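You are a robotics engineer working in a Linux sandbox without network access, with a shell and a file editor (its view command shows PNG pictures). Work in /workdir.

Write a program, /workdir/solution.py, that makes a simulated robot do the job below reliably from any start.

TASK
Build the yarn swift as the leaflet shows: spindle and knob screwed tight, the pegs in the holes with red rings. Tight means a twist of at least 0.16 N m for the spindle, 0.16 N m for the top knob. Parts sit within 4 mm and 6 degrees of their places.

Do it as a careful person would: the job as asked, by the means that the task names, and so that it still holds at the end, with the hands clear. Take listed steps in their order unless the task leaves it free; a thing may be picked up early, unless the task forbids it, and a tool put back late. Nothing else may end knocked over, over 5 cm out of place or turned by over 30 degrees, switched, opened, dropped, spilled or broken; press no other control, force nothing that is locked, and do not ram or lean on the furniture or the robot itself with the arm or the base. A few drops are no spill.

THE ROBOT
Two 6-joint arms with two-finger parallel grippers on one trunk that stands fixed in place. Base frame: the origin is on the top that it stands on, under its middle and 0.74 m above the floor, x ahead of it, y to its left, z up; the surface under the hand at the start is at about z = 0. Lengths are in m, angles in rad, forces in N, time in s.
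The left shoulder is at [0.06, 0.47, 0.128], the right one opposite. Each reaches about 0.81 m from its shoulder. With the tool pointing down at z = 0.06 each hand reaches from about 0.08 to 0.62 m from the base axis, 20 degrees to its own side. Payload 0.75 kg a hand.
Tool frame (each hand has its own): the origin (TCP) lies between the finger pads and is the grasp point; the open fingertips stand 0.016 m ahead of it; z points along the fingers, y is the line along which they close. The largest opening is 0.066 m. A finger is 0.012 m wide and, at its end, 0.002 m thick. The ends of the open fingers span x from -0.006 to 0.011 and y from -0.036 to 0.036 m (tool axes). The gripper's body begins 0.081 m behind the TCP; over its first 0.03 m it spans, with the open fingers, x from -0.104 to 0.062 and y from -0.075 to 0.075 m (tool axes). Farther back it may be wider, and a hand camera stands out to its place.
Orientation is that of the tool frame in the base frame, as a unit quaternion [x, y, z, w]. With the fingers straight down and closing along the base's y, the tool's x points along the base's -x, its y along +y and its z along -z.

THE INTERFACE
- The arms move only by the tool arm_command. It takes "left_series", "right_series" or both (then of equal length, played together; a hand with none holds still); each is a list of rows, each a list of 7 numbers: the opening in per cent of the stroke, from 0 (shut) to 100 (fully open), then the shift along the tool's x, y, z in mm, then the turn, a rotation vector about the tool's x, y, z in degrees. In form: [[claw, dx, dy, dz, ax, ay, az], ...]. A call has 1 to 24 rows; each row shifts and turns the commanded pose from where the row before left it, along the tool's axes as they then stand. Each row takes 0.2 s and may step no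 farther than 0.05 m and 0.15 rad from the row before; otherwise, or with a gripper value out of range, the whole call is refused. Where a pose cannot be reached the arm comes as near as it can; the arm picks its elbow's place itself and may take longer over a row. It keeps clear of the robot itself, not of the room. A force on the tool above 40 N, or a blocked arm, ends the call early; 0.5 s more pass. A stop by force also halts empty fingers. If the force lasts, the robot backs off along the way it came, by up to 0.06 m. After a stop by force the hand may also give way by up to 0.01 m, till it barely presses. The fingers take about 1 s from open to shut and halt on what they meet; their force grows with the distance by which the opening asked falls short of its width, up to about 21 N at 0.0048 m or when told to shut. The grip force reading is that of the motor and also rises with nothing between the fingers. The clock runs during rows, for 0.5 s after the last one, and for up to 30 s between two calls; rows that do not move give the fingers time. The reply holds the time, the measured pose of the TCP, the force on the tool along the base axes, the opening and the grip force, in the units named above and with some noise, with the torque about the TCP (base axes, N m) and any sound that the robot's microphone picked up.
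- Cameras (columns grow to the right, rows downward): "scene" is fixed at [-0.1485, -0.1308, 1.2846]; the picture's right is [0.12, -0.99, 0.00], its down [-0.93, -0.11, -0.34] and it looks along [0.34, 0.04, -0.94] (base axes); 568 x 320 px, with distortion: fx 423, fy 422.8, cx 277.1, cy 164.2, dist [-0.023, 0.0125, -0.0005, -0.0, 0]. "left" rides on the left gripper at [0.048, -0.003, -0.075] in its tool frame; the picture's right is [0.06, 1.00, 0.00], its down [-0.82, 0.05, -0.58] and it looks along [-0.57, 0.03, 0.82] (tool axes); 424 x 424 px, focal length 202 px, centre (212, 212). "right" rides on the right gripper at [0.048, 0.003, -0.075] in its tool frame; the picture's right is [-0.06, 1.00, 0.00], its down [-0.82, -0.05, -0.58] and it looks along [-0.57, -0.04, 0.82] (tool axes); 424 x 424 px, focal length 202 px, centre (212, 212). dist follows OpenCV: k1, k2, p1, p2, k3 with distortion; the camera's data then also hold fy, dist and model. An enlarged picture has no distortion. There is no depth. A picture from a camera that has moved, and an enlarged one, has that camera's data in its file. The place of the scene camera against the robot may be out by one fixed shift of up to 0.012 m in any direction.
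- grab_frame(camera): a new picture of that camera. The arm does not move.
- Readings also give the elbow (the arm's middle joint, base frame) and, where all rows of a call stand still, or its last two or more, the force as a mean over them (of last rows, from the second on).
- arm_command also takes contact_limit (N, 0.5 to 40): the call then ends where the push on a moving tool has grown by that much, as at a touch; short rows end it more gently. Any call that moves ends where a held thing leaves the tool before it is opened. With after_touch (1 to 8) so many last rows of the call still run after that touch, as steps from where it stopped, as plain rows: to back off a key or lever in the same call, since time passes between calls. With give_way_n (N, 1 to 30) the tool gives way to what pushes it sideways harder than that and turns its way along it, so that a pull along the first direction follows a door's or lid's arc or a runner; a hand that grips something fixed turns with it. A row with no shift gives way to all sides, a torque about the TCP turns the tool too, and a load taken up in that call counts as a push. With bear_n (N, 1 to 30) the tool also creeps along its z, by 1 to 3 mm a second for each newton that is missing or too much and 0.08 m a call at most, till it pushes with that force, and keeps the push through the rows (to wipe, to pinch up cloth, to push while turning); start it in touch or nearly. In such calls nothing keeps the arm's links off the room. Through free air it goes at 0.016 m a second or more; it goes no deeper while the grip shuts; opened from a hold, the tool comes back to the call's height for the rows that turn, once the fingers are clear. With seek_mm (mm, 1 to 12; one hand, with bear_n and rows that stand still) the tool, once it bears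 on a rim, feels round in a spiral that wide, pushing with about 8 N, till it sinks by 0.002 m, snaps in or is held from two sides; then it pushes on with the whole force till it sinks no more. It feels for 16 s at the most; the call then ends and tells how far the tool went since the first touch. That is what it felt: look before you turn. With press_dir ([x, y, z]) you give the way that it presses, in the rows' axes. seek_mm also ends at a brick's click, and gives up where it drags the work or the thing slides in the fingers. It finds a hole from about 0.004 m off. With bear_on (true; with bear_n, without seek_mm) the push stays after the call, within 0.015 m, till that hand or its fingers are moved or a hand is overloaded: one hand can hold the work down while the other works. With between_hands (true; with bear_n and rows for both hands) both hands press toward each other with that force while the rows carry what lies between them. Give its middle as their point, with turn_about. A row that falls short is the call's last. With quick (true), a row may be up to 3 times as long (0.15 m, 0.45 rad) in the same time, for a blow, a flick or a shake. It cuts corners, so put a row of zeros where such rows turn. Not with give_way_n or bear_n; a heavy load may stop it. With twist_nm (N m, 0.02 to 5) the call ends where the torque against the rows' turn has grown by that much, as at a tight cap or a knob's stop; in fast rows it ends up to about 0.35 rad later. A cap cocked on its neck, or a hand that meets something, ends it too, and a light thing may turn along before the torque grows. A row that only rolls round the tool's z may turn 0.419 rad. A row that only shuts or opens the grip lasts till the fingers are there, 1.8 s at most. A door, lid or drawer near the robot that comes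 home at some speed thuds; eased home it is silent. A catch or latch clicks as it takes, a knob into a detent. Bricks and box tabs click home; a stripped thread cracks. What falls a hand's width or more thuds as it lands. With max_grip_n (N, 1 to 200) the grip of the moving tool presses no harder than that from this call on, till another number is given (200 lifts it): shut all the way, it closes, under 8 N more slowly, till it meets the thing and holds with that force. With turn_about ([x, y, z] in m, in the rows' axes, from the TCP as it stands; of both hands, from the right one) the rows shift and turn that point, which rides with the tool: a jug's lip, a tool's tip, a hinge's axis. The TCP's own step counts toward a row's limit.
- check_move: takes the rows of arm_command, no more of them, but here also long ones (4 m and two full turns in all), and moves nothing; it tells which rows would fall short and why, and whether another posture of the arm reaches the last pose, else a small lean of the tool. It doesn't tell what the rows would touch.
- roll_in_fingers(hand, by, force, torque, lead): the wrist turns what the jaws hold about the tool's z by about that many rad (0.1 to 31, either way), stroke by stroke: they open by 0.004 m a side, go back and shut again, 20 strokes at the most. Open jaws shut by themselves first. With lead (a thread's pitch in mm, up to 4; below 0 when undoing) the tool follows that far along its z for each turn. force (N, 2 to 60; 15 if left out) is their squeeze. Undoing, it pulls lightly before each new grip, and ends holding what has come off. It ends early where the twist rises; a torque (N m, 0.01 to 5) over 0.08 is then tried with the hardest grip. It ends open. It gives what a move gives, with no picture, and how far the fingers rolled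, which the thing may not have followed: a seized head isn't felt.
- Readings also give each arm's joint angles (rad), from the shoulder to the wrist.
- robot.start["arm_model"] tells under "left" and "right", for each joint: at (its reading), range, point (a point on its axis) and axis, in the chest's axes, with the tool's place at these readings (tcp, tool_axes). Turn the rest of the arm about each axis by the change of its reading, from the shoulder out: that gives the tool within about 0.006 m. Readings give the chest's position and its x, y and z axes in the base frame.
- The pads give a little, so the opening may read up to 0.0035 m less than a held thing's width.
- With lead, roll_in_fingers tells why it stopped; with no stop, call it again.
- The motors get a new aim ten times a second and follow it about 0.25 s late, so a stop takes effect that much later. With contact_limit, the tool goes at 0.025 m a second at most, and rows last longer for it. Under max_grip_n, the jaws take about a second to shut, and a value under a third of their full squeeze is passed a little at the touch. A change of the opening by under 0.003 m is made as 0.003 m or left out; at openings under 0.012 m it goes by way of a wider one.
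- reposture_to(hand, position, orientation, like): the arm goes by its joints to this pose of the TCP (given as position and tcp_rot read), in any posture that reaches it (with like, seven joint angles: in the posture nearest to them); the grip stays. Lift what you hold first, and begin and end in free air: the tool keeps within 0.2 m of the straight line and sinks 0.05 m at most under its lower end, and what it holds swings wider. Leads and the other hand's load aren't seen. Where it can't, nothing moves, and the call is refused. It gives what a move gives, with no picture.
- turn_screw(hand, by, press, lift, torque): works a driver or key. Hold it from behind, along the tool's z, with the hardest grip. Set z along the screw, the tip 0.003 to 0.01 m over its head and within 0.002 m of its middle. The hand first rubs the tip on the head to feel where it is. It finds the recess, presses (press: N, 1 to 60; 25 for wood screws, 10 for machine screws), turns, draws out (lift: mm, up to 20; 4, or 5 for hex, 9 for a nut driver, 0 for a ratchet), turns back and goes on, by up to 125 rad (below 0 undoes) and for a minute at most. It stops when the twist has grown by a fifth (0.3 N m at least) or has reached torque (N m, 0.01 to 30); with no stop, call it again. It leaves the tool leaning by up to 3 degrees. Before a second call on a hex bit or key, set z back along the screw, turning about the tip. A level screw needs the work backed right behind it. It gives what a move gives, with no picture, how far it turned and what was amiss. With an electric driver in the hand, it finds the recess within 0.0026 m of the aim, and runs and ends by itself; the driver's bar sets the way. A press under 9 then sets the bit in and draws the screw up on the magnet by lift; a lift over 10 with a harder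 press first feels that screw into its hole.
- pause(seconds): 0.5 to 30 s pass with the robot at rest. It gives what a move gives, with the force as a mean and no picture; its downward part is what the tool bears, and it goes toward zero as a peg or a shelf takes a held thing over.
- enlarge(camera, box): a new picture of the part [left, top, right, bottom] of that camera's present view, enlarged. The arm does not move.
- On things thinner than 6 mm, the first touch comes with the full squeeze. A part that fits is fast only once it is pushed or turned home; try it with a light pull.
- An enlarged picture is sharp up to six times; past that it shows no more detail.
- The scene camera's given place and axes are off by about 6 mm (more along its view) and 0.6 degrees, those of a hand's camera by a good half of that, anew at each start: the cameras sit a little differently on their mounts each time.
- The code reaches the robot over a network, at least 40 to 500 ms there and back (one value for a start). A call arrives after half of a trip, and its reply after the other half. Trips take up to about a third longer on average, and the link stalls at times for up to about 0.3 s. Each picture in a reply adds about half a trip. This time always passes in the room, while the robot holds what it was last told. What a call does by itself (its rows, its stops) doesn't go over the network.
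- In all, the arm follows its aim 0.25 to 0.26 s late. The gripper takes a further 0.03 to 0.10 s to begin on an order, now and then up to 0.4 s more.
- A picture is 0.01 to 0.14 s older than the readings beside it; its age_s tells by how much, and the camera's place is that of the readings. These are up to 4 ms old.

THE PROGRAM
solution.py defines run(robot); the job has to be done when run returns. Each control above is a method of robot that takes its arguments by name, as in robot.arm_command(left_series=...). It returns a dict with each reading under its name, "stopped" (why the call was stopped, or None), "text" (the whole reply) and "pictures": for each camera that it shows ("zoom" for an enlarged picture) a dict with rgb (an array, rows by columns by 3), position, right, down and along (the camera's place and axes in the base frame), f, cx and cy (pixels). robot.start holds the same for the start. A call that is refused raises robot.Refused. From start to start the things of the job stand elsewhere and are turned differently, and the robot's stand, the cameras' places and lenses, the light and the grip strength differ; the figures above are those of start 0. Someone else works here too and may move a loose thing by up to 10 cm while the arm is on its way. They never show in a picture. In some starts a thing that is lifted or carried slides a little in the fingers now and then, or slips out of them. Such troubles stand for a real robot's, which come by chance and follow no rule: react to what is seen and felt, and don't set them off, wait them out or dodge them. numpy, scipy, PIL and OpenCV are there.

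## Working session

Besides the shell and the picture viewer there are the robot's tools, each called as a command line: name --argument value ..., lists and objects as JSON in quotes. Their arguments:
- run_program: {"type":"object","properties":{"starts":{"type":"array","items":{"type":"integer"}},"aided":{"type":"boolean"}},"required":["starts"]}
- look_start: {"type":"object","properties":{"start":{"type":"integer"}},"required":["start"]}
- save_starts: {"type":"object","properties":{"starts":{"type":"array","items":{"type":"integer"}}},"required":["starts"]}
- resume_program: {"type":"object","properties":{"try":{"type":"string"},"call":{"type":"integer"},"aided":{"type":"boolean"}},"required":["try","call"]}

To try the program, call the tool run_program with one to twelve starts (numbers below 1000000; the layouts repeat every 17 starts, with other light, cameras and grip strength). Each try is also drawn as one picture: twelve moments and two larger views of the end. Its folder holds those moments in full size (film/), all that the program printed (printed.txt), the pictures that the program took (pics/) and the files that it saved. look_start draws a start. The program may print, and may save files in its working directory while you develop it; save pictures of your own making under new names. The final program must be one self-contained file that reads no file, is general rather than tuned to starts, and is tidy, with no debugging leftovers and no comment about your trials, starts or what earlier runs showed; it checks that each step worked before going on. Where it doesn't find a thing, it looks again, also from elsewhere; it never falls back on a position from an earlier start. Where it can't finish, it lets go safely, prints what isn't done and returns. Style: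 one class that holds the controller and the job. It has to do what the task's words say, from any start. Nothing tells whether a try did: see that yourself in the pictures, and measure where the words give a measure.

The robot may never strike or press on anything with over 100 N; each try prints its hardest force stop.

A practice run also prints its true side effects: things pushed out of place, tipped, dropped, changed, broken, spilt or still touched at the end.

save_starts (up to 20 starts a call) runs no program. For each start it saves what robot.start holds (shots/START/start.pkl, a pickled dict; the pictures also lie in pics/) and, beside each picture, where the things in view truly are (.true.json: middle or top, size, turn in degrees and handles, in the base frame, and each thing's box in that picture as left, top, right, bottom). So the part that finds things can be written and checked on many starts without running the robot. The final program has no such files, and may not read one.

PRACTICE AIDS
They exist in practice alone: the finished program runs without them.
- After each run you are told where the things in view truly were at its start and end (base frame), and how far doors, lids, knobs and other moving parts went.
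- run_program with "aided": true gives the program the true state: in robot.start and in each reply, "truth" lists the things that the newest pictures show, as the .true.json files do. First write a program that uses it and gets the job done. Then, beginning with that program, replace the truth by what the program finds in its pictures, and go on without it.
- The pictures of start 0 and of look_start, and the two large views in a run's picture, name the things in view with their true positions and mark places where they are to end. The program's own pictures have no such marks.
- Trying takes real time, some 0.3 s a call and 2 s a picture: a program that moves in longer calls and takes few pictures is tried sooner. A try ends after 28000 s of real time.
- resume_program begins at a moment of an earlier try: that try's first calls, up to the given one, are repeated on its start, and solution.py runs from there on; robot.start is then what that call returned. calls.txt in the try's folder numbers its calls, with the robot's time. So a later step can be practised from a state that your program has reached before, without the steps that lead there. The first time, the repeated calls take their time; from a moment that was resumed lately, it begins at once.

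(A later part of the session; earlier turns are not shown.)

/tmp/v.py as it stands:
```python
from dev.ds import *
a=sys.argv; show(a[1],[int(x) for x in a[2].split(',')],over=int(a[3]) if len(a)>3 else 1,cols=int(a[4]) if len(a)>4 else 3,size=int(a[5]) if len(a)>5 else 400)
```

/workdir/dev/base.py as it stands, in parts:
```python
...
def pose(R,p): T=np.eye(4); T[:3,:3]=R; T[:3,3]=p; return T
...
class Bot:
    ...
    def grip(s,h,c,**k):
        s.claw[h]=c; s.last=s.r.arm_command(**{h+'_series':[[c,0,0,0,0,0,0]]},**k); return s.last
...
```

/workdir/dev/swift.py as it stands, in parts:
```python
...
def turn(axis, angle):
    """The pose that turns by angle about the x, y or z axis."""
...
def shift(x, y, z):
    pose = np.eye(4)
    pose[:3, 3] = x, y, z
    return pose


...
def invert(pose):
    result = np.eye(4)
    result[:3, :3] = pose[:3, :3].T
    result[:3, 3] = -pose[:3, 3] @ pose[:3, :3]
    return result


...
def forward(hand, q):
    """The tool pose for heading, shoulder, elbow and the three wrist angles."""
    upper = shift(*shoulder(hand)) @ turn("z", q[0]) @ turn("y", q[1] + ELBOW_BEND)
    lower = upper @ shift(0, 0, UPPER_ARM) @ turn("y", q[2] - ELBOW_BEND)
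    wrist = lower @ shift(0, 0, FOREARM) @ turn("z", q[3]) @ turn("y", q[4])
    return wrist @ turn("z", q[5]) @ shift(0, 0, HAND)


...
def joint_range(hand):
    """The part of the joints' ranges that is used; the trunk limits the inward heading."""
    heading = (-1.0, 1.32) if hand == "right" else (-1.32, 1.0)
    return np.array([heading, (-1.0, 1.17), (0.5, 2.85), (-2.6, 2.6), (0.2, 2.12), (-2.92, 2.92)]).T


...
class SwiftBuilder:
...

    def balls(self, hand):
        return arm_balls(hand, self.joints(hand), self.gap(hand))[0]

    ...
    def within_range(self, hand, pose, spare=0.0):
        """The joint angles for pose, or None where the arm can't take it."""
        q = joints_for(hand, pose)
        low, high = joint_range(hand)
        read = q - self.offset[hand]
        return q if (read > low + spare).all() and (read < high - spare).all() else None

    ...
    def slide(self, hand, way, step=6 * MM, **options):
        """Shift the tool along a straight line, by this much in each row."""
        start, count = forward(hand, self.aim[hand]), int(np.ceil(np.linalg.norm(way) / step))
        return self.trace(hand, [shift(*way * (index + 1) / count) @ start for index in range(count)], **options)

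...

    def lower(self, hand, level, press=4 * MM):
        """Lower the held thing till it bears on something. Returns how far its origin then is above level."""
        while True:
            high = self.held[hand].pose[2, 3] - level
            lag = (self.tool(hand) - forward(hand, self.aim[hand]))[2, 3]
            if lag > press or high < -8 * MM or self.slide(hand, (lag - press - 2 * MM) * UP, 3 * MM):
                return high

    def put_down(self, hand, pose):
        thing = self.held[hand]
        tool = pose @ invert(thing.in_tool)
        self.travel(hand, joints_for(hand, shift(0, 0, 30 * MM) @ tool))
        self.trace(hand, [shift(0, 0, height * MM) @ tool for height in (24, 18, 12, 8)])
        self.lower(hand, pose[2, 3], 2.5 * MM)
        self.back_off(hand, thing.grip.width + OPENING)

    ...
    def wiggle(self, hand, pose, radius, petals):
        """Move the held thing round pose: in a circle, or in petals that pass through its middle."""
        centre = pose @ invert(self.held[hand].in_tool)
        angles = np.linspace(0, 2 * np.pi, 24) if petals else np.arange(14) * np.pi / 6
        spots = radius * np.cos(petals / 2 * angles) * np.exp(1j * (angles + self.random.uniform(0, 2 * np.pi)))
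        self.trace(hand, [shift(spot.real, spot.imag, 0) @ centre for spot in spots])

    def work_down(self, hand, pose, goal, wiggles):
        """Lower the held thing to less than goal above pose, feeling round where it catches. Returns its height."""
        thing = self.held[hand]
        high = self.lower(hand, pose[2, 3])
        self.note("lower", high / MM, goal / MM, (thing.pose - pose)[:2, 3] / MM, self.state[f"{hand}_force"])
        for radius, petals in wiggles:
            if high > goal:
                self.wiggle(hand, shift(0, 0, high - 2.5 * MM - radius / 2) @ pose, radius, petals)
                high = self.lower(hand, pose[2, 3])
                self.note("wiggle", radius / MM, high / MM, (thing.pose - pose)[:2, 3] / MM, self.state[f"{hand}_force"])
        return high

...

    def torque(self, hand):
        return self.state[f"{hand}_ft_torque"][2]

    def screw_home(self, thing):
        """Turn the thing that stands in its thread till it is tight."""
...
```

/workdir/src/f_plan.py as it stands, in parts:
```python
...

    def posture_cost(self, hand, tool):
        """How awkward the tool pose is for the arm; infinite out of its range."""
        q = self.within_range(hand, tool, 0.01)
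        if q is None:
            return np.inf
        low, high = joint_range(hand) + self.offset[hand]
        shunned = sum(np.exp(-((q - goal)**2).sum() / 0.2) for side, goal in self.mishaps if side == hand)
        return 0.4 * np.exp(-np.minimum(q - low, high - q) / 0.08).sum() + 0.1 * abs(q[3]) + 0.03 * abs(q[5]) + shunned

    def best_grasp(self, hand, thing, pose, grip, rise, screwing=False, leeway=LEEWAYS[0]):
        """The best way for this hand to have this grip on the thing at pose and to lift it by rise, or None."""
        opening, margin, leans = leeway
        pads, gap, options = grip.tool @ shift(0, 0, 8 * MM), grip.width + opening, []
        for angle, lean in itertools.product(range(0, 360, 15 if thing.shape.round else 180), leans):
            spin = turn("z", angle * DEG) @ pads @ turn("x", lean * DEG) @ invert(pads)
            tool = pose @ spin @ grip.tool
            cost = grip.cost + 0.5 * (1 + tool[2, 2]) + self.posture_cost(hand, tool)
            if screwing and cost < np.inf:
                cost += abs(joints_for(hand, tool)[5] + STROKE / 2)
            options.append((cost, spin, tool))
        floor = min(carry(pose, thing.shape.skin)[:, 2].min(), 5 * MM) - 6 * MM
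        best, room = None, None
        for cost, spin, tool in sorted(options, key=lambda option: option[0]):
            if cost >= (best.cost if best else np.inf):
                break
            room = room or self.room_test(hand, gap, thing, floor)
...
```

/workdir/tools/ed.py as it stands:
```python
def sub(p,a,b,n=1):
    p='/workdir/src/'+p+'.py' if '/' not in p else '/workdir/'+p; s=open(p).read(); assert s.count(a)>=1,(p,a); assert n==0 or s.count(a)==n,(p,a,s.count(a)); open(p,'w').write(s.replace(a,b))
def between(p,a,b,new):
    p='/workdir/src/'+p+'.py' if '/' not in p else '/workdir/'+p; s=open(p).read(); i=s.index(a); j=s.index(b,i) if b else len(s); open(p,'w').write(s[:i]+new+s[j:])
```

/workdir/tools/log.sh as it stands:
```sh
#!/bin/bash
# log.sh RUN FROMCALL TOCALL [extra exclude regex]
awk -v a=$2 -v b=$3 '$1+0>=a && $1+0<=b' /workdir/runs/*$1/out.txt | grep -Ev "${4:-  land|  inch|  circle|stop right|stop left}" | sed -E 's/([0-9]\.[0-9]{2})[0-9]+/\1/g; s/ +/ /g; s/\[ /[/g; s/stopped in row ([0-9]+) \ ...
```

View /workdir/view/a.png

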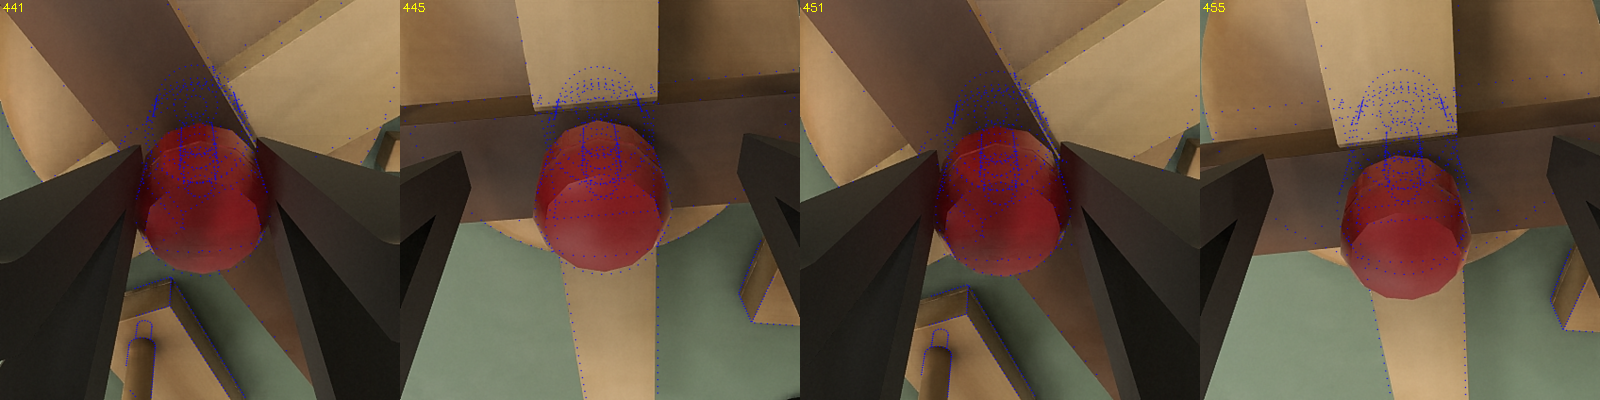

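```bash
cd /workdir; tools/log.sh 030_start69 399 410;  tools/log.sh 030_start60 228 400; tools/log.sh 030_start60 604 700
```

```text
399 888 ===== tightening the knob real 1267 cpu 69
405 896 detect foot 0.12 [316.9 -191.8 16.2 -0.5 1.5]
405 896 swift 0.22 0.13 [281.42 -165.08 -1.5 ] 0.3
405 896 search foot
409 906 detect foot 0.26 [303.6 -175.2 15.1 -4.7 4.3]
228 507 ===== putting on the washer real 676 cpu 38
233 515 swift 0.74 0.61 [181.82 -151.04 -1.67] -0.0
240 534 detect washer 0.83 [110. 230. 4. 0.8 1.1]
240 534 way washer left left 2.0
244 546 last look washer 0.74 [-0.75 -0.13 -0.21 -0. -0.21 0.01]
246 551 reached [-0.78 -0.44 -0.97]
247 552 gap washer 28.5
249 554 in hand washer 0.55 [-0.61 -0.09 4.82 -0.01 2.55 -0.01]
253 560 in hand washer 0.74 [-0.04 -0.15 1.89 -0.04 2.79 -0.04]
253 560 sight 0.65 [0.83 -0.7 -1.04] [0.2 0.38 -0.03]
259 572 lower 25.60 2.5 [0.12 0.1 ] [1.9, -2.2, 5.5]
260 576 wiggle 0.8 28.12 [1.93 -0.38] [0.9, -2.5, 1.1]
261 580 wiggle 1.5 31.47 [2.03 0.69] [-1.6, 4.6, -1.5]
262 585 wiggle 3.0 32.08 [1.19 -0.61] [-2.7, 6.8, -1.2]
265 594 wiggle 4.5 26.28 [0.66 -1.17] [0.4, 3.5, 0.6]
266 599 wiggle 6.0 27.86 [2.53 -3.69] [-0.9, 2.4, 3.3]
266 599 TROUBLE the washer does not go into its place
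268 602 ===== putting on the washer real 805 cpu 41
274 619 swift 0.66 0.56 [182.73 -152.83 -1.13] 0.0
274 619 way washer left left 1.0
280 633 in hand washer 0.74 [-0.1 -0.16 1.76 -0.07 2.43 -0.06]
280 633 sight 0.73 [0.78 -0.58 -1.47] [0.07 0.19 -0. ]
292 659 lower 25.68 2.5 [0.56 -1.34] [0.8, 3.0, 8.1]
298 669 wiggle 0.8 0.05 [0.29 -0.36] [0.0, 0.9, 4.5]
301 674 ===== putting on the pale arm real 914 cpu 43
307 690 swift 0.7 0.66 [182.84 -153. -1.08] 0.0
313 700 detect dark arm 0.75 [376.2 -165.7 17.6 90. 0.2]
319 709 detect pale arm 0.78 [312. -166.6 18.2 90. 0.4]
319 709 cross (np.float64(3.10), np.float64(0.34))
325 730 detect pale arm 0.78 [312. -166.4 18.3 90. 0.3]
325 730 way pale arm right right 0.6
328 739 last look pale arm 0.81 [0.11 0.2 0.47 0.25 0.09 0.03]
331 746 reached [0.27 1.13 -0.93]
332 748 gap pale arm 29.6
334 750 in hand pale arm 0.74 [-1. 0.16 0.02 0.03 -0.52 -0.09]
338 755 in hand pale arm 0.76 [-0.91 0.12 0.48 0.11 -0.67 -0.14]
338 755 sight 0.66 [0.39 -0.59 -0.37] [0.33 0.4 -0. ]
346 770 lower -0.82 2.5 [0.15 0.86] [-0.7, -0.9, 9.4]
349 774 ===== putting on the dark arm real 1066 cpu 60
356 784 swift 0.57 0.61 [183.01 -152.75 -2.01] -0.5
362 794 detect dark arm 0.74 [376.1 -165.8 18.1 90. 0.1]
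362 794 way dark arm right right 1.0
365 800 last look dark arm 0.71 [0.04 0.07 0.15 -0.29 -0.09 0.08]
368 807 reached [0.76 0.36 0.01]
369 809 gap dark arm 29.6
371 811 in hand dark arm 0.78 [-0.3 0.13 -0.99 0.05 0.33 0.08]
371 811 TROUBLE no free way for the right arm
376 821 ===== putting on the dark arm real 1133 cpu 65
382 835 swift 0.66 0.71 [183.11 -150.17 -1.55] 16.9
382 835 way dark arm right right 1.0
388 850 in hand dark arm 0.77 [3.33 0.38 -1.11 1.09 -19.44 -2.37]
388 850 sight 0.7 [-0.7 0.72 -0.1 ] [-0.09 0.31 -0.3 ]
397 868 lower -0.71 2.5 [-0.88 0.75] [0.6, -5.3, 13.9]
400 872 ===== putting on the knob real 1229 cpu 67
604 1273 ===== setting a peg in the dark arm real 1945 cpu 83
611 1284 swift 0.66 0.69 [186.55 -161.18 -1.31] -0.7
613 1288 rings dark arm -1 0.81 [0.2 1.02 0.21]
618 1302 detect peg 0.6 [210.6 110.8 59.7 106.2 0.5]
618 1302 way peg right right 0.6
623 1317 last look peg 0.62 [0.06 -0.25 0.05 0.2 0.21 0.33]
627 1327 reached [0.49 -1.48 -0.08]
628 1328 gap peg 19.5
630 1330 in hand peg 0.74 [-0.69 -0.1 -2.36 -1.63 -0.75 0.01]
634 1336 in hand peg 0.7 [-0.62 -0.03 -2.38 -1.53 -0.69 0.02]
634 1336 sight 0.73 [0.09 0.29 -0.2 ] [0.07 -0.14 0.15]
638 1344 peg 0.74 0.72 [0.07 0.29 -5.58] [0.74 -1.42 15.22]
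640 1350 peg 0.77 0.71 [1.2 -0.34 -0.39] [-0.52 -0.18 11.15]
642 1353 peg 0.76 0.72 [0.98 0.42 -4.62] [0.05 -0.41 0.96]
645 1358 ===== setting a peg in the dark arm real 2081 cpu 87
652 1368 swift 0.53 0.57 [186.81 -161.09 -2.5 ] -0.3
654 1374 rings dark arm 1 0.39 [0.18 0.23 0.18]
661 1392 rings dark arm 1 0.39 [0.19 0.22 0.19]
661 1392 rings dark arm 1 0.13 [0.24 0.24 0.22]
661 1392 rings dark arm 1 0.27 [0.19 0.21 0.22]
661 1392 TROUBLE no red ring is seen at an end of the dark arm
661 1392 ===== setting a peg in the dark arm real 2134 cpu 89
667 1401 swift 0.55 0.76 [186.66 -161.61 -1.84] 0.3
669 1405 rings dark arm 1 0.49 [0.21 0.24 0.21]
673 1411 rings dark arm 1 0.5 [0.21 0.24 0.22]
673 1411 rings dark arm 1 0.37 [0.18 0.22 0.2 ]
673 1411 TROUBLE no red ring is seen at an end of the dark arm
673 1411 ===== setting a peg in the dark arm real 2166 cpu 91
```

```bash
cd /workdir; tools/log.sh 030_start71 211 330; tools/log.sh 030_start71 531 700; tools/log.sh 030_start59 629 730
```

```text
211 509 ===== putting on the washer real 648 cpu 31
216 517 swift 0.7 0.56 [190.66 -103.15 -0.76] -0.0
223 538 detect washer 0.82 [408.5 192.4 3.6 0.1 0.4]
223 538 way washer left left 1.5
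226 546 last look washer 0.75 [0.1 0.19 -0.19 0.05 0.24 0.02]
228 552 reached [0.81 -1.5 0.69]
229 554 gap washer 28.7
231 556 in hand washer 0.74 [-1.54 0.36 -0.25 -0.14 -0.31 0.06]
235 561 in hand washer 0.68 [-1.09 0.47 2.03 -0.01 1.81 -0. ]
235 561 sight 0.71 [0.64 -2.5 0.02] [0.17 0.17 -0.01]
239 572 lower 35.46 2.5 [0.13 -0.62] [0.1, -1.5, 1.2]
241 578 wiggle 0.8 31.37 [1.48 -1.14] [1.4, -1.5, 1.8]
244 584 wiggle 1.5 25.88 [0.46 -0.39] [0.4, -2.2, 2.2]
247 593 wiggle 3.0 20.71 [1.16 -0.08] [-1.5, 1.7, 2.1]
249 600 wiggle 4.5 17.78 [1.78 -3.41] [-0.4, 3.0, 3.5]
251 608 wiggle 6.0 14.23 [1.7 -2.2] [0.4, 1.2, 2.9]
251 608 TROUBLE the washer does not go into its place
254 613 ===== putting on the washer real 790 cpu 34
260 631 swift 0.74 0.6 [191.93 -104.84 -0.58] 0.0
260 631 way washer left left 0.9
266 646 in hand washer 0.74 [-1.71 0.55 3.86 0.07 5.77 -0.05]
266 646 sight 0.71 [0.58 -2.12 -0.12] [0.02 0.09 0. ]
276 666 lower 0.07 2.5 [0.49 -0.38] [-0.6, 5.9, 10.3]
279 671 ===== putting on the pale arm real 876 cpu 36
285 689 swift 0.66 0.61 [192.11 -105.08 -0.32] 0.0
291 699 detect dark arm 0.66 [381.5 -144.4 20. 87.5 0.2]
297 711 detect pale arm 0.74 [317.8 -141.9 19.3 87.5 0.1]
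297 711 cross (np.float64(4.64), np.float64(2.23))
303 728 detect pale arm 0.74 [317.8 -142.2 20.1 87.5 0.2]
303 728 way pale arm right right 0.6
307 740 last look pale arm 0.73 [0.75 -0.39 -0.56 0.31 -0.01 0.04]
310 749 reached [-0.11 0.07 0.72]
311 750 gap pale arm 29.6
313 753 in hand pale arm 0.69 [-0.26 -0.28 -1.39 0.04 -0.25 0.15]
314 757 TROUBLE the pale arm slipped out of the right hand
314 757 ===== putting on the pale arm real 986 cpu 50
319 766 swift 0.68 0.62 [191.85 -105.02 -0.68] -0.0
325 775 detect dark arm 0.68 [382.1 -143.9 20.1 87.6 0.3]
531 1220 ===== setting a peg in the pale arm real 1758 cpu 73
538 1229 swift 0.64 0.57 [188.03 -116.31 -1.04] -1.9
540 1235 rings pale arm -1 0.86 [0.14 0.89 0.14]
544 1245 detect peg 0.62 [227.8 -319.3 60.2 100.2 0.4]
544 1245 way peg right right 0.2
547 1251 last look peg 0.64 [0.03 0. 1.1 -0.28 -0.48 -0.03]
550 1260 reached [-0.41 0.28 -0.43]
551 1262 gap peg 19.7
553 1264 in hand peg 0.69 [-0.41 -0.34 0.36 -0.71 -0.7 0. ]
557 1268 in hand peg 0.71 [-0.47 -0.36 0.57 -0.66 -0.74 0. ]
557 1268 sight 0.8 [-0.13 -0.18 0.22] [0.12 -0.06 -0.23]
561 1278 peg 0.75 0.63 [0.11 0.11 -2.25] [0.29 -0.38 10.85]
563 1281 peg 0.75 0.62 [0.92 0.07 -2.18] [0.54 -0.08 0.16]
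566 1287 ===== setting a peg in the pale arm real 1863 cpu 79
573 1297 detect foot 0.22 [189.9 -118.9 15.8 -1.5 4.3]
573 1297 swift 0.3 0.26 [188.59 -116.99 -2.42] -197.3
573 1297 search foot
575 1304 detect foot 0.33 [186.1 -115.2 17.5 0.9 2.5]
581 1313 swift 0.5 0.03 [188.6 -116.36 -0.85] -180.5
587 1332 check peg 0.07 [0.53 -0.99 0.99] 1.7
587 1332 TROUBLE the peg is not in its place
587 1332 ===== setting a peg in the pale arm real 1924 cpu 84
594 1348 swift 0.63 0.57 [188.7 -116.38 -0.76] -0.0
599 1366 detect peg 0.07 [99.6 2.9 119.4 -53.5 1.5]
599 1366 search peg
603 1376 detect peg 0.5 [50. 191.8 10. -124.5 94.9]
607 1387 detect peg 0.0 False
607 1387 search peg
611 1396 detect peg 0.57 [139.2 -50. 7.6 -176.6 88.6]
616 1414 detect peg 0.08 [137.1 -50.1 60. -176.6 0.6]
616 1414 search peg
618 1416 detect peg 0.57 [27.5 -50.7 9.4 42.9 88.3]
622 1424 detect peg 0.0 False
622 1424 TROUBLE the peg could not be measured
622 1424 ===== setting a peg in the pale arm real 2043 cpu 92
629 1228 ===== setting a peg in the dark arm real 2002 cpu 89
636 1236 swift 0.54 0.0 [299.39 -172.94 0.18] -0.9
640 1246 check peg 0.66 [0.2 -0.83 -0.44] 0.8
642 1250 rings dark arm 1 0.78 [0.24 0.95 0.25]
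648 1266 detect peg 0.62 [343.9 114.7 61.2 85.3 0.2]
648 1266 way peg right right 0.8
654 1283 last look peg 0.68 [1.12 -1.1 0.17 0.13 -0.04 0.01]
658 1292 reached [-0.03 -0.69 0.13]
659 1294 gap peg 19.5
661 1296 in hand peg 0.67 [2.01 -0.08 -0.85 -0.21 -2.06 0. ]
665 1302 in hand peg 0.63 [3.22 0.06 -2.27 0.04 -2.81 -0. ]
665 1302 sight 0.67 [-0.2 1.24 -1.15] [0.1 -0.03 -0.47]
669 1309 peg 0.73 0.68 [-0.28 1.15 0.19] [0.1 -0.79 7.53]
671 1311 peg 0.78 0.69 [0.03 1.14 -3.08] [0.06 -0.6 1.54]
674 1315 ===== the last look real 2155 cpu 94
681 1323 detect foot 0.13 [311. -196.8 17.1 -0.2 0.9]
681 1323 swift 0.38 0.0 [300.23 -173.1 -0.97] -174.8
685 1332 check peg 0.4 [1.16 -7.48 0.42] 3.7
689 1340 check peg 0.18 [-3.02 5.47 -4.57] 3.7
689 1340 TROUBLE the peg is not in its place
689 1340 ===== setting a peg in the pale arm real 2209 cpu 96
695 1346 swift 0.63 0.69 [299.4 -173.04 0.46] -3.6
699 1355 detect peg 0.63 [272.5 -25.5 119.4 -75.2 0.4]
699 1355 ===== the last look real 2231 cpu 99
705 1362 swift 0.6 0.6 [299.51 -173.05 0.41] 0.0
709 1371 check peg 0.59 [-0.06 0.73 0.14] 0.7
713 1379 check peg 0.59 [-0.37 0.13 0.12] 0.1
717 1387 check peg 0.62 [-0.07 0.15 0. ] 0.2
721 1394 check peg 0.62 [0.66 -0.03 -0.98] 0.4
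722 1399 ===== done real 2295 cpu 103
```

```bash
cd /workdir; tools/log.sh 030_start61 62 190 "  land|stop right|stop left|stroke"; tools/log.sh 030_start61 282 490;
```

```text
62 100 calibration 29 7541 6422 [[-9. 0.8 0.4 52.5 -39.8 48.1 1.1 1.3 5.8 1.9 2.1 2.7]
62 100 detect foot 0.64 [166.5 -52.3 18.1 2. 0.9]
62 100 detect rack 0.67 [233.3 -281.8 12.8 85.7 2.6]
62 100 detect peg 0.62 [229.4 -331.4 61.7 86.4 0.4]
62 100 detect peg 0.62 [236.9 -231.5 61.2 84.9 0.4]
62 100 detect rack 0.69 [259.4 167.3 12.9 97.2 3.4]
62 100 detect peg 0.5 [265.9 117.7 60.5 96.7 0.6]
62 100 detect peg 0.51 [254.1 217.3 60.8 92.8 0.7]
62 100 detect pale arm 0.6 [343.2 -38.6 20.5 89.7 1.2]
62 100 detect dark arm 0.6 [407. -39. 19.3 89.7 0.2]
62 100 detect spindle 0.49 [196.8 238.6 15.5 -43.2 90.2]
62 100 detect knob 0.44 [90.6 -260.2 12.1 33.8 102.9]
62 100 detect washer 0.62 [374.3 210.6 5. -0. 2.5]
62 100 ===== putting on the spindle real 189 cpu 30
67 142 swift 0.59 0.59 [166.74 -52.34 -0.91] 0.0
67 142 shove left [-0. -71.66 0. ]
74 168 reached [0.09 -0.6 -0.18]
84 192 swift 0.63 0.63 [165.79 -112.16 -0.51] -0.0
89 207 detect spindle 0.42 [197.1 237.7 14.5 -130.8 90.7]
89 207 relay spindle [0.14 0.13 0.01] left left
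92 217 last look spindle 0.48 [-1.06 -0.32 1.04 0.36 -0.8 -0.01]
94 222 reached [-0.77 2.16 -0.33]
95 223 gap spindle 8.8
97 225 in hand spindle 0.63 [1.12 0.12 -0.25 0. 0.23 0.41]
110 244 detect spindle 0.48 [139.8 96.9 14.1 179.9 90. ]
110 244 way spindle left right 3.3
113 251 last look spindle 0.45 [-1.34 -0.12 1.07 -0.02 0.32 -0. ]
116 257 reached [-2.89 -1.74 -0.2 ]
117 258 gap spindle 28.0
119 260 in hand spindle 0.58 [2.78 0.18 0.38 0.09 -0.6 0.29]
123 270 last look spindle 0.56 [-2.71 0.4 -1.65 -0.26 1.62 0.03]
127 279 reached [0.81 -0.88 1. ]
128 280 gap spindle 28.0
133 288 in hand spindle 0.59 [-0.11 0.53 -0.94 0.17 0.02 -0. ]
138 296 in hand spindle 0.66 [-1.91 0.23 1.25 0.32 1.81 -0.01]
138 296 sight 0.74 [0.71 0.06 -0.97] [-0.11 0.11 0. ]
143 305 rim 8.10 [7.97 -5.25]
148 313 lower 7.56 6.80 [1.18 2.14] [-0.9, -0.7, 13.7]
150 318 wiggle 0.8 7.47 [2.26 0.64] [-1.7, -1.2, 12.9]
152 322 wiggle 1.5 7.41 [2.73 1.61] [-0.7, -4.8, 13.1]
152 322 TROUBLE the spindle does not find its thread
154 324 ===== putting on the spindle real 457 cpu 50
162 344 swift 0.58 0.59 [166.03 -112.55 0.57] 0.0
162 344 way spindle right right 1.5
169 359 in hand spindle 0.66 [-0.89 0.12 5.73 -0.07 -3.08 -0.02]
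169 359 sight 0.74 [-0.03 0.45 -1.96] [-0.16 -0.1 0.01]
173 367 rim 7.15 [5.38 -7.84]
180 380 lower 4.28 5.85 [-0.15 -0.1 ] [-1.1, -2.8, 14.3]
186 396 ===== tightening the spindle real 546 cpu 52
282 584 ===== putting on the washer real 813 cpu 55
287 592 swift 0.6 0.51 [183.32 -136.45 -1.08] 0.0
292 604 detect washer 0.8 [375.3 210.1 3.1 0.2 0.8]
292 604 way washer left left 1.6
295 611 last look washer 0.8 [0.02 0.15 0.16 0.06 -0.19 -0.01]
298 618 reached [-1.48 -0.3 -1.05]
299 619 gap washer 28.29
301 621 in hand washer 0.69 [0.09 0.24 2.06 0.13 -0.15 -0.06]
305 626 in hand washer 0.68 [0.12 0.28 2.07 0.15 0.11 -0.07]
305 626 sight 0.66 [0.9 -1.22 1.09] [-0.08 0.41 0.01]
308 632 lower 38.70 2.5 [-0.62 -1.52] [1.4, -3.1, 0.6]
310 637 wiggle 0.8 40.28 [1.66 -0.48] [0.0, -1.2, 1.6]
311 640 wiggle 1.5 42.37 [2.16 1.22] [-1.7, 6.5, -1.5]
314 648 wiggle 3.0 31.68 [-0.18 1.89] [1.0, -4.0, 1.5]
321 659 wiggle 4.5 8.08 [0.78 1.68] [1.7, -2.3, 1.1]
322 665 wiggle 6.0 7.30 [2.48 -0.02] [-0.3, -2.3, 0.5]
322 665 TROUBLE the washer does not go into its place
326 670 ===== putting on the washer real 935 cpu 58
332 686 swift 0.61 0.53 [184.19 -135.17 -0.98] -0.0
332 686 way washer left left 1.1
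338 699 in hand washer 0.66 [0.82 0.26 1.91 0.45 -3.55 -0.18]
338 699 sight 0.68 [0.73 -0.88 0.92] [-0.07 0.37 -0.01]
339 702 TROUBLE the washer slipped out of the left hand
339 702 ===== putting on the washer real 991 cpu 60
345 719 swift 0.59 0.53 [184.05 -134.99 -1.22] -0.0
349 725 detect washer 0.0 False
349 725 search washer
351 732 detect washer 0.0 False
410 823 detect washer 0.16 [295.6 -143.1 3.2 -0.2 6.6]
417 840 detect dark arm 0.65 [407.3 -39.7 20. 89.6 0.8]
417 840 relay dark arm [0.42 -0.4 0. ] right right
421 852 last look dark arm 0.61 [0.78 -0.7 0.48 0.5 -0.29 0.09]
425 862 reached [-0.31 0.36 -0.76]
426 863 gap dark arm 29.7
428 865 in hand dark arm 0.66 [0.98 0.18 -1.45 0.02 0.27 0.05]
446 904 detect washer 0.16 [287.5 -149.3 3.3 -0.2 12.8]
454 920 detect pale arm 0.66 [343. -39.9 20.1 89.6 1. ]
454 920 relay pale arm [0.16 0.2 0. ] left left
459 936 last look pale arm 0.69 [0.01 -0.48 1.83 -0.6 0.11 0.23]
463 944 reached [0.84 -1.27 -0.23]
464 945 gap pale arm 29.7
466 947 in hand pale arm 0.7 [0.64 0.36 -0.87 0.02 -0.02 0.36]
487 995 detect washer 0.25 [163.8 -216.8 4.9 -0.2 7.2]
487 995 TROUBLE the washer is nowhere to be seen
487 995 ===== putting on the washer real 1358 cpu 76
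```

```bash
cd /workdir; tools/log.sh 030_start62 221 300;  tools/log.sh 030_start62 388 440; tools/log.sh 030_start59 341 412; tools/log.sh 030_start58 62 210
```

```text
221 424 ===== putting on the washer real 594 cpu 32
226 430 swift 0.69 0.55 [203.65 -101.31 1. ] 0.0
233 446 detect washer 0.71 [433.1 222.8 3.4 -0.7 1.2]
233 446 way washer left left 1.3
236 452 last look washer 0.81 [-0.28 1.06 1.83 0.7 -0.22 -0.04]
239 459 reached [0.3 1.02 -0.5 ]
240 460 gap washer 0.0
241 462 TROUBLE the left fingers missed the washer
243 464 ===== putting on the washer real 643 cpu 35
248 476 swift 0.71 0.56 [204.11 -101.45 1.25] 0.0
255 492 detect washer 0.0 False
255 492 search washer
263 505 detect washer 0.5 [490.1 182.6 4.5 0.3 1.4]
267 513 detect washer 0.77 [490.4 182.5 4. 0.1 0.9]
267 513 way washer left left 1.4
270 519 last look washer 0.83 [0.06 0.52 0.82 0.68 0.32 -0.06]
273 526 reached [-0.16 1.21 0.02]
274 527 gap washer 28.5
276 529 in hand washer 0.75 [-0.85 0.42 -2.31 -0.28 0.13 0.06]
280 533 in hand washer 0.71 [-0.9 0.39 -2.18 -0.08 0.41 0.02]
280 533 sight 0.67 [1.02 2.24 0.41] [-0.08 -0.08 -0. ]
295 558 lower 0.33 2.5 [-1.74 -0.43] [0.0, -1.1, 1.2]
298 562 ===== putting on the pale arm real 773 cpu 39
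388 715 ===== putting on the knob real 1009 cpu 64
395 723 swift 0.7 0.73 [202.37 -101.72 0.8 ] 0.2
399 731 detect knob 0.56 [227.7 -216.3 9. -7.4 2. ]
399 731 relay knob [0.2 -0.32 0. ] right right
403 745 last look knob 0.64 [-0.65 -1.14 2.08 -0.67 -0.48 -0.46]
406 752 reached [0.86 -3.14 -0.17]
407 753 gap knob 28.79
409 755 in hand knob 0.62 [-0.52 -0.47 0.68 -0.49 -2.14 -0.32]
409 755 TROUBLE no free way for the right arm
414 763 ===== putting on the knob real 1084 cpu 71
424 782 swift 0.62 0.71 [201.88 -101.3 -2.51] 0.6
424 782 relay knob [0.3 -0.48 0. ] right right
436 805 detect knob 0.57 [298.3 -472.9 11.1 0.5 1. ]
436 805 way knob right right 1.4
439 809 last look knob 0.64 [-0.41 -0.13 0.26 -0.3 -1.02 0.08]
341 684 ===== putting on the knob real 994 cpu 64
348 692 swift 0.68 0.68 [300.86 -162.35 0.97] 0.1
352 703 detect knob 0.57 [456.8 -382.9 9.4 4. 1.1]
352 703 way knob right right 1.4
355 710 last look knob 0.63 [-0.37 0.32 0.81 1.06 -0.37 -0.52]
358 718 reached [-0.12 1.06 -1.18]
359 719 gap knob 28.79
361 721 in hand knob 0.65 [5.55 0.26 -5.23 -0.06 -16.89 -0. ]
366 729 in hand knob 0.66 [5.7 0.36 -5.44 -0.24 -17.38 -0.04]
366 729 sight 0.78 [0.66 0.09 -0.71] [-0.04 0.29 0.07]
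368 734 rim 15.30 [5.14 -8.96]
372 742 lower 15.53 14.00 [2.05 2.05] [-0.2, -0.5, 8.6]
374 746 wiggle 0.8 14.84 [1.98 2.6 ] [-1.1, -1.8, 10.7]
376 751 wiggle 1.5 14.46 [0.33 2.25] [-1.1, -1.8, 12.5]
376 751 TROUBLE the knob does not find its thread
378 753 ===== putting on the knob real 1119 cpu 69
388 774 swift 0.67 0.68 [301.39 -163.2 -0.99] 0.3
388 774 way knob right right 1.4
395 790 in hand knob 0.66 [-0.09 0.1 -0.51 -0.34 -9.13 -0.03]
395 790 sight 0.73 [0.16 1.24 0.88] [-0.15 0.28 -0.25]
399 797 rim 8.95 [5.29 -7.2 ]
406 810 lower 6.25 7.65 [1.32 0.6 ] [-0.4, -0.9, 12.8]
407 816 stroke None -0.81 0.12 [301.92 -163.19 108.58] [-0.9, -1.5, 2.5] 27.3
408 820 stroke None 0.81 0.08 [300.44 -162.4 107.78] [0.7, 0.1, 7.3] 27.3
409 823 stroke None 2.62 0.07 [301.43 -161.16 107.54] [0.4, 1.6, 4.9] 27.3
409 823 first stroke 1.11
412 827 ===== tightening the knob real 1260 cpu 71
62 102 calibration 29 5204 4583 [[-1.4 2.7 7.7 -14.9 -15.1 -18.9 0. 3.2 4. -0. 2.9 1.5]
62 102 detect foot 0.7 [190.4 -125.8 16.2 -1.3 1.5]
62 102 detect rack 0.74 [304.6 106.8 11.8 105.8 2.4]
62 102 detect peg 0.58 [318.5 58.5 60. 96. 0.6]
62 102 detect peg 0.47 [291.2 155.1 58.3 102.6 0.2]
62 102 detect rack 0.77 [307. -342.6 10.3 94.7 2.2]
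62 102 detect peg 0.68 [311.8 -392.7 58.1 92.1 0.6]
62 102 detect peg 0.67 [303.6 -293.2 58.7 91.1 0.7]
62 102 detect pale arm 0.67 [400.5 -112.9 18.7 88.6 1.8]
62 102 detect dark arm 0.73 [464.6 -114.2 17.9 88.5 0.6]
62 102 detect spindle 0.51 [303.6 0.5 13. 80.4 92.3]
62 102 detect knob 0.64 [223.8 -329.8 8.4 -9.5 2.3]
62 102 detect washer 0.67 [283.1 285.2 4.8 -0. 0.9]
62 102 ===== putting on the spindle real 177 cpu 20
67 134 swift 0.77 0.79 [189.96 -125.61 0.11] 0.0
74 154 detect spindle 0.46 [304. 0.6 12.3 -4.6 91.6]
74 154 relay spindle [0.2 0.04 0.01] right right
79 175 last look spindle 0.53 [0.56 -0.23 -1.63 0.11 -0.26 -0.01]
82 182 reached [1.28 0.72 -0.8 ]
83 183 gap spindle 8.8
85 185 in hand spindle 0.64 [-0.83 -0.09 -2.71 0.23 0.05 -0.49]
96 209 detect spindle 0.49 [223.7 24.4 12.5 45.3 91.6]
96 209 way spindle left right 2.9
100 219 last look spindle 0.49 [-1.32 0.06 0.51 0.24 -0.3 -0.01]
104 229 reached [0.02 1.66 -1.04]
105 230 gap spindle 27.90
107 232 in hand spindle 0.56 [0.53 -0.46 -1.46 -0.02 -0.36 0.56]
108 235 TROUBLE the spindle slipped out of the left hand
108 235 ===== putting on the spindle real 327 cpu 31
115 252 swift 0.74 0.78 [190.03 -125.59 -0.02] 0.0
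122 270 detect spindle 0.0 False
122 270 search spindle
129 284 detect spindle 0.52 [252.4 -50.6 12.8 -156.6 89.8]
135 301 detect spindle 0.52 [252.1 -49.6 14.9 -73.7 89.3]
135 301 relay spindle [0.28 -0.03 0.01] right right
138 313 last look spindle 0.54 [-0.07 -0.35 -0.4 -0.32 -0.11 -0. ]
143 323 reached [0.48 0.45 -0.13]
144 324 gap spindle 8.6
146 326 in hand spindle 0.66 [-0.64 -0.12 -1.05 -0. 0.05 -0.59]
162 353 detect spindle 0.49 [298.1 -62.8 13.9 62.6 91.4]
162 353 way spindle left right 2.8
167 369 last look spindle 0.5 [-3.36 -0.78 0.91 -0.02 0.72 -0.01]
170 376 reached [-0.47 1.17 -0.25]
171 378 gap spindle 28.09
173 380 in hand spindle 0.53 [0.63 -0.18 -0.39 0.24 0.5 0.72]
177 389 last look spindle 0.58 [-1.52 -0.19 1.39 0.08 -0.56 0.03]
181 398 reached [-0.45 0.51 0.19]
182 400 gap spindle 28.09
187 408 in hand spindle 0.69 [-0.43 -0.01 -0.25 0.23 -0.25 0. ]
192 416 in hand spindle 0.68 [-0.84 -0.11 3.07 0.05 0.55 0. ]
192 416 sight 0.8 [-0.04 0.07 -0.72] [0.15 0.23 -0.01]
195 422 rim 9.32 [5.56 -6.62]
200 430 lower 7.71 8.02 [0.86 1.03] [-2.1, -2.2, 10.4]
201 435 stroke None -0.93 0.05 [191.64 -127.28 66.78] [1.1, 0.4, 3.1] 28.09
202 438 stroke None 0.91 0.06 [189.92 -126.87 66.26] [-1.2, -2.2, 1.4] 28.09
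203 442 stroke None 2.59 0.09 [190.67 -125.69 65.8 ] [-0.2, -0.2, 1.7] 28.09
203 442 first stroke 2.23
206 446 ===== tightening the spindle real 593 cpu 47
```

```bash
cd /workdir; sed -n '235,251p;266,277p' runs/030_start71/replies.txt | cut -c1-200;  sed -n '305,323p;338,340p' runs/030_start61/replies.txt | cut -c1-330; sed -n '280,296p' runs/030_start62/replies.txt | cut -c1-200
```

```text
235 enlarge None ['3.42 times; it has an f, cx and cy of its own']
236 arm_command 566.7 ('left', [0.1972, -0.1053, 0.1167], [3.7, -8.0, 0.8], [0.06, -0.03, 0.02], 0.0287) []
237 arm_command 569.5 ('left', [0.1956, -0.1041, 0.1152], [3.9, -8.5, 0.7], [0.05, -0.05, 0.0], 0.0287) []
238 arm_command 571.1 ('left', [0.1957, -0.1042, 0.113], [0.2, -0.7, 0.0], [0.05, 0.04, 0.0], 0.0287) []
239 arm_command 572.4 ('left', [0.1958, -0.1046, 0.1114], [0.1, -1.5, 1.2], [0.06, 0.06, 0.02], 0.0287) []
240 arm_command 576.2 ('left', [0.1964, -0.1038, 0.1084], [2.0, -5.8, -0.3], [-0.02, 0.0, 0.02], 0.0287) []
241 arm_command 577.9 ('left', [0.1971, -0.105, 0.1073], [1.4, -1.5, 1.8], [0.07, 0.03, -0.01], 0.0287) []
242 arm_command 581.8 ('left', [0.1961, -0.1026, 0.1048], [-1.7, 4.7, -2.1], [-0.06, -0.02, -0.02], 0.0287) []
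243 arm_command 583.2 ('left', [0.1961, -0.1038, 0.1024], [1.4, -2.3, 0.4], [0.06, -0.04, -0.04], 0.0287) []
244 arm_command 584.5 ('left', [0.1961, -0.1043, 0.1018], [0.4, -2.2, 2.2], [0.07, -0.03, -0.01], 0.0287) []
245 arm_command 590.4 ('left', [0.1969, -0.1041, 0.1017], [0.6, -4.6, 0.9], [0.12, 0.03, 0.03], 0.0287) []
246 arm_command 591.6 ('left', [0.1969, -0.1041, 0.0974], [-3.4, 6.0, -0.7], [-0.03, 0.09, 0.08], 0.0287) []
247 arm_command 593.0 ('left', [0.1969, -0.1042, 0.0966], [-1.5, 1.7, 2.1], [0.09, 0.02, -0.02], 0.0287) []
248 arm_command 598.9 ('left', [0.197, -0.1052, 0.0943], [-3.9, 9.8, -1.0], [-0.04, 0.0, -0.04], 0.0287) []
249 arm_command 600.3 ('left', [0.1973, -0.1075, 0.0938], [-0.4, 3.0, 3.5], [0.17, 0.02, -0.01], 0.0287) []
250 arm_command 606.2 ('left', [0.197, -0.1053, 0.0906], [-0.8, 5.4, -0.8], [-0.08, 0.02, -0.02], 0.0287) []
251 arm_command 607.6 ('left', [0.1971, -0.1062, 0.0903], [0.4, 1.2, 2.9], [0.09, 0.01, 0.02], 0.0287) []
266 enlarge None ['3.42 times; it has an f, cx and cy of its own']
267 arm_command 651.1 ('left', [0.194, -0.1046, 0.1259], [0.5, -0.3, 0.9], [0.07, 0.05, 0.0], 0.0287) []
268 arm_command 653.7 ('left', [0.1938, -0.1023, 0.1182], [0.2, -0.3, 0.9], [-0.01, -0.05, 0.05], 0.0287) []
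269 arm_command 655.4 ('left', [0.1939, -0.1027, 0.1127], [0.0, -1.5, 2.2], [0.06, 0.02, 0.01], 0.0287) []
270 arm_command 656.9 ('left', [0.1938, -0.102, 0.1066], [0.1, -0.3, 1.5], [0.08, 0.01, 0.01], 0.0287) []
271 arm_command 658.5 ('left', [0.1939, -0.102, 0.1013], [-0.8, -0.2, 1.8], [0.06, 0.01, 0.0], 0.0287) []
272 arm_command 660.0 ('left', [0.1943, -0.103, 0.0961], [-0.8, 0.7, 0.7], [0.08, 0.03, -0.01], 0.0287) []
273 arm_command 661.5 ('left', [0.1942, -0.1026, 0.0907], [0.2, -0.5, 2.1], [0.05, 0.01, 0.0], 0.0287) []
274 arm_command 662.9 ('left', [0.1943, -0.1028, 0.0838], [-0.2, -0.1, 1.5], [0.09, 0.02, 0.0], 0.0287) []
275 arm_command 664.6 ('left', [0.1941, -0.1027, 0.0793], [-0.8, 1.1, 4.3], [0.11, -0.02, 0.03], 0.0287) []
276 arm_command 666.0 ('left', [0.194, -0.1029, 0.0791], [-0.6, 5.9, 10.3], [0.22, 0.06, -0.01], 0.0287) []
277 arm_command 667.4 ('left', [0.1942, -0.1027, 0.0792], [1.3, -2.0, -0.4], [0.06, 0.04, -0.06], 0.0287) []
305 enlarge None ['3.72 times; it has an f, cx and cy of its own']
306 arm_command 628.9 ('left', [0.1791, -0.1354, 0.1208], [3.0, -8.4, 0.7], [0.08, -0.02, 0.01], 0.0283) []
307 arm_command 631.1 ('left', [0.1794, -0.1333, 0.1218], [1.7, -7.9, 0.3], [0.06, 0.02, 0.02], 0.0283) []
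308 arm_command 632.2 ('left', [0.1792, -0.1348, 0.1208], [1.4, -3.1, 0.6], [0.06, -0.02, 0.01], 0.0283) []
309 arm_command 635.6 ('left', [0.1812, -0.1316, 0.1205], [-2.0, 5.5, -0.5], [-0.04, 0.0, 0.04], 0.0283) []
310 arm_command 636.7 ('left', [0.1815, -0.1338, 0.1224], [0.0, -1.2, 1.6], [0.05, -0.02, 0.03], 0.0283) []
311 arm_command 640.1 ('left', [0.1819, -0.1322, 0.1245], [-1.7, 6.5, -1.5], [-0.05, -0.01, -0.03], 0.0283) []
312 arm_command 645.6 ('left', [0.1789, -0.1309, 0.1199], [1.5, -3.8, 0.4], [0.06, 0.08, -0.03], 0.0283) []
313 arm_command 646.8 ('left', [0.1797, -0.1313, 0.1155], [1.5, -1.8, -0.2], [-0.09, -0.04, 0.0], 0.0283) []
314 arm_command 647.9 ('left', [0.1797, -0.1316, 0.1138], [1.0, -4.0, 1.5], [0.05, 0.0, 0.01], 0.0283) []
315 arm_command 653.3 ('left', [0.1796, -0.1312, 0.1099], [-1.2, 4.8, -0.5], [-0.09, 0.02, -0.02], 0.0283) []
316 arm_command 654.4 ('left', [0.1808, -0.1321, 0.1046], [1.6, -3.5, 0.2], [0.08, 0.01, 0.03], 0.0283) []
317 arm_command 655.4 ('left', [0.1808, -0.1319, 0.1019], [0.7, -0.4, 2.3], [0.12, 0.0, 0.0], 0.0283) []
318 arm_command 656.3 ('left', [0.1809, -0.1324, 0.0998], [0.5, 0.7, 1.5], [0.09, 0.02, -0.01], 0.0283) []
319 arm_command 657.1 ('left', [0.181, -0.132, 0.0954], [0.3, -3.5, 0.7], [0.07, -0.05, 0.01], 0.0283) []
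320 arm_command 658.2 ('left', [0.1807, -0.1316, 0.0921], [1.4, -2.0, 1.2], [0.04, 0.03, -0.01], 0.0283) []
321 arm_command 659.2 ('left', [0.1808, -0.132, 0.0902], [1.7, -2.3, 1.1], [0.06, 0.06, -0.01], 0.0283) []
322 arm_command 664.7 ('left', [0.1826, -0.1339, 0.0895], [-0.3, -2.3, 0.5], [0.11, 0.06, -0.01], 0.0283) []
323 arm_command 665.6 ('left', [0.1821, -0.1332, 0.0881], [1.6, -4.6, -0.4], [-0.06, -0.05, 0.06], 0.0283) []
338 enlarge None ['3.72 times; it has an f, cx and cy of its own']
339 arm_command 702.5 ('left', [0.1906, -0.1297, 0.1234], [0.9, -4.8, 0.6], [0.04, 0.0, -0.01], 0.0) ['stopped in row 5 (left hand): the held thing left the tool; the commanded pose is now the measured one']
340 arm_command 708.0 ('left', [0.3899, 0.4353, 0.2869], [2.9, 0.6, 1.3], [-0.04, -0.03, -0.03], 0.0) []
280 enlarge None ['3.42 times; it has an f, cx and cy of its own']
281 arm_command 535.8 ('left', [0.2033, -0.1052, 0.1155], [2.4, -8.6, 0.9], [0.04, 0.04, 0.01], 0.0285) []
282 arm_command 538.0 ('left', [0.2107, -0.1009, 0.1164], [2.0, -5.3, 0.3], [0.04, 0.01, -0.02], 0.0285) []
283 arm_command 540.2 ('left', [0.2078, -0.1018, 0.1161], [2.2, -8.5, 0.9], [0.09, 0.03, 0.04], 0.0285) []
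284 arm_command 542.4 ('left', [0.2076, -0.1025, 0.1186], [2.6, -6.5, 1.5], [0.07, 0.01, 0.01], 0.0285) []
285 arm_command 544.6 ('left', [0.2074, -0.1029, 0.1221], [1.0, -5.2, 0.5], [0.09, -0.01, 0.04], 0.0285) []
286 arm_command 546.9 ('left', [0.2069, -0.103, 0.1202], [1.4, -6.1, 1.8], [0.12, 0.0, 0.01], 0.0285) []
287 arm_command 549.1 ('left', [0.206, -0.1024, 0.1173], [1.4, -6.1, 1.4], [0.06, 0.0, 0.04], 0.0285) []
288 arm_command 550.3 ('left', [0.206, -0.1035, 0.1131], [1.1, -3.2, 2.0], [-0.01, 0.01, 0.02], 0.0285) []
289 arm_command 551.3 ('left', [0.2047, -0.1026, 0.1055], [0.8, -4.2, 1.2], [0.07, 0.04, 0.01], 0.0285) []
290 arm_command 552.5 ('left', [0.2042, -0.1032, 0.0989], [0.1, -3.3, 1.9], [0.06, 0.02, 0.04], 0.0285) []
291 arm_command 553.7 ('left', [0.204, -0.1028, 0.0902], [0.7, -3.1, 0.9], [0.04, 0.02, -0.01], 0.0285) []
292 arm_command 555.0 ('left', [0.2042, -0.1032, 0.0842], [0.8, -0.6, 0.2], [-0.02, -0.02, 0.03], 0.0285) []
293 arm_command 556.0 ('left', [0.204, -0.1038, 0.0816], [0.4, -0.9, 1.8], [0.08, 0.0, -0.01], 0.0285) []
294 arm_command 556.9 ('left', [0.204, -0.1037, 0.0792], [0.3, -0.2, 2.2], [0.05, 0.0, -0.01], 0.0285) []
295 arm_command 557.7 ('left', [0.204, -0.1038, 0.0774], [0.0, -1.1, 1.2], [0.03, -0.05, 0.05], 0.0285) []
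296 arm_command 558.5 ('left', [0.204, -0.1036, 0.0772], [1.8, -4.7, 2.9], [0.13, 0.01, -0.06], 0.0285) []
```

```bash
cd /workdir; cat tools/ed.py; cat > /tmp/e.py <<'E'
from tools.ed import *
# A: lowering by force
between('g_handle','    def lower(self','    def put_down','''    def lower(self, hand, level, press=4 * MM):
        """Lower the held thing till it bears on something. Returns how far its origin then is above level."""
        while True:
            high = self.held[hand].pose[2, 3] - level
            lag = (self.tool(hand) - forward(hand, self.aim[hand]))[2, 3]
            bears = lag > press and self.push(hand) > 4 or lag > 0 and self.push(hand) > 14 or lag > 16 * MM
            if bears or high < -8 * MM or self.slide(hand, -max(press + 2 * MM - lag, 2.9 * MM) * UP, 3 * MM):
                return high

''')
sub('d_motion','''    def balls(self, hand):''','''    def push(self, hand):
        return self.state[f"{hand}_force"][2]

    def torque(self, hand):
        return self.state[f"{hand}_ft_torque"][2]

    def balls(self, hand):''')
sub('h_job','''    def torque(self, hand):
        return self.state[f"{hand}_ft_torque"][2]

''','')
sub('h_job','''                self.wiggle(hand, shift(0, 0, high - 2.5 * MM - radius / 2) @ pose, radius, petals)
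''','''                level = (forward(hand, self.aim[hand]) @ thing.in_tool - pose)[2, 3] + (self.push(hand) - 5) * 0.4 * MM
                self.wiggle(hand, shift(0, 0, level) @ pose, radius, petals)
''')
# F: postures
between('f_plan','    def posture_cost','    def best_grasp','''    def posture_cost(self, hand, tool):
        """How awkward the tool pose is for the arm; infinite out of its range."""
        q = self.within_range(hand, tool, 0.01)
        if q is None:
            return np.inf
        low, high = joint_range(hand) + self.offset[hand]
        cramped = 0.4 * np.exp(-np.minimum(q - low, high - q) / 0.08).sum() + np.exp((low[2] - q[2]) / 0.15)
        shunned = sum(np.exp(-((q - goal)**2).sum() / 0.2) for side, goal in self.mishaps if side == hand)
        return cramped + shunned + 0.1 * abs(q[3]) + 0.03 * abs(q[5])

''')
sub('f_plan','''        for angle, lean in itertools.product(range(0, 360, 15 if thing.shape.round else 180), leans):
            spin = turn("z", angle * DEG) @ pads @ turn("x", lean * DEG) @ invert(pads)
            tool = pose @ spin @ grip.tool
            cost = grip.cost + 0.5 * (1 + tool[2, 2]) + self.posture_cost(hand, tool)
''','''        hold = invert(thing.in_tool) if self.held[hand] is thing and grip is thing.grip else grip.tool
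        for angle, lean in itertools.product(range(0, 360, 15 if thing.shape.round else 180), leans):
            spin = turn("z", angle * DEG) @ pads @ turn("x", lean * DEG) @ invert(pads)
            tool = pose @ spin @ hold
            cost = grip.cost + 0.5 * (1 + tool[2, 2]) + self.posture_cost(hand, tool)
            if cost < np.inf:
                cost = max(cost, cost - self.posture_cost(hand, tool) + self.posture_cost(hand, shift(0, 0, rise) @ tool))
''')
E
tools/py /tmp/e.py; grep -n "def effort" -A8 src/f_plan.py
```

```text
def sub(p,a,b,n=1):
    p='/workdir/src/'+p+'.py' if '/' not in p else '/workdir/'+p; s=open(p).read(); assert s.count(a)>=1,(p,a); assert n==0 or s.count(a)==n,(p,a,s.count(a)); open(p,'w').write(s.replace(a,b))
def between(p,a,b,new):
    p='/workdir/src/'+p+'.py' if '/' not in p else '/workdir/'+p; s=open(p).read(); i=s.index(a); j=s.index(b,i) if b else len(s); open(p,'w').write(s[:i]+new+s[j:])
163:    def effort(self, thing, pose):
164-        """Roughly how hard it is to bring the thing to pose."""
165-        picks, puts = self.picks(thing) if self.known(thing) else [], self.puts(thing, pose)
166-        costs = [pick.cost + put.cost + 2.5 * (pick.hand != put.hand or pick.grip is not put.grip)
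167-                 for pick in picks for put in puts]
168-        return min(costs + [put.cost + 20 for put in puts] + [100])
169-
170-    def can_screw(self, foot, margin):
171-        """Whether the screws can be turned with the foot at this pose, and anywhere within margin of it."""
```

```bash
cd /workdir; cat > /tmp/e.py <<'E'
from tools.ed import *
between('f_plan','''            cost = grip.cost + 0.5 * (1 + tool[2, 2]) + self.posture_cost(hand, tool)''','''            if screwing and cost''','''            cost = grip.cost + 0.5 * (1 + tool[2, 2]) + max(self.posture_cost(hand, shift(*up * UP) @ tool) for up in (0, rise))
''')
E
tools/py /tmp/e.py; ls runs/030_start59/p | sort -n | awk '$1+0>350 && $1+0<400' | tr '\n' ' '; tools/py /tmp/v.py 030_start59 355,361,366,395 0 4 400
```

```text
352.pkl 355.pkl 361.pkl 364.pkl 365.pkl 366.pkl 384.pkl 385.pkl 387.pkl 388.pkl 393.pkl 394.pkl 395.pkl 
```

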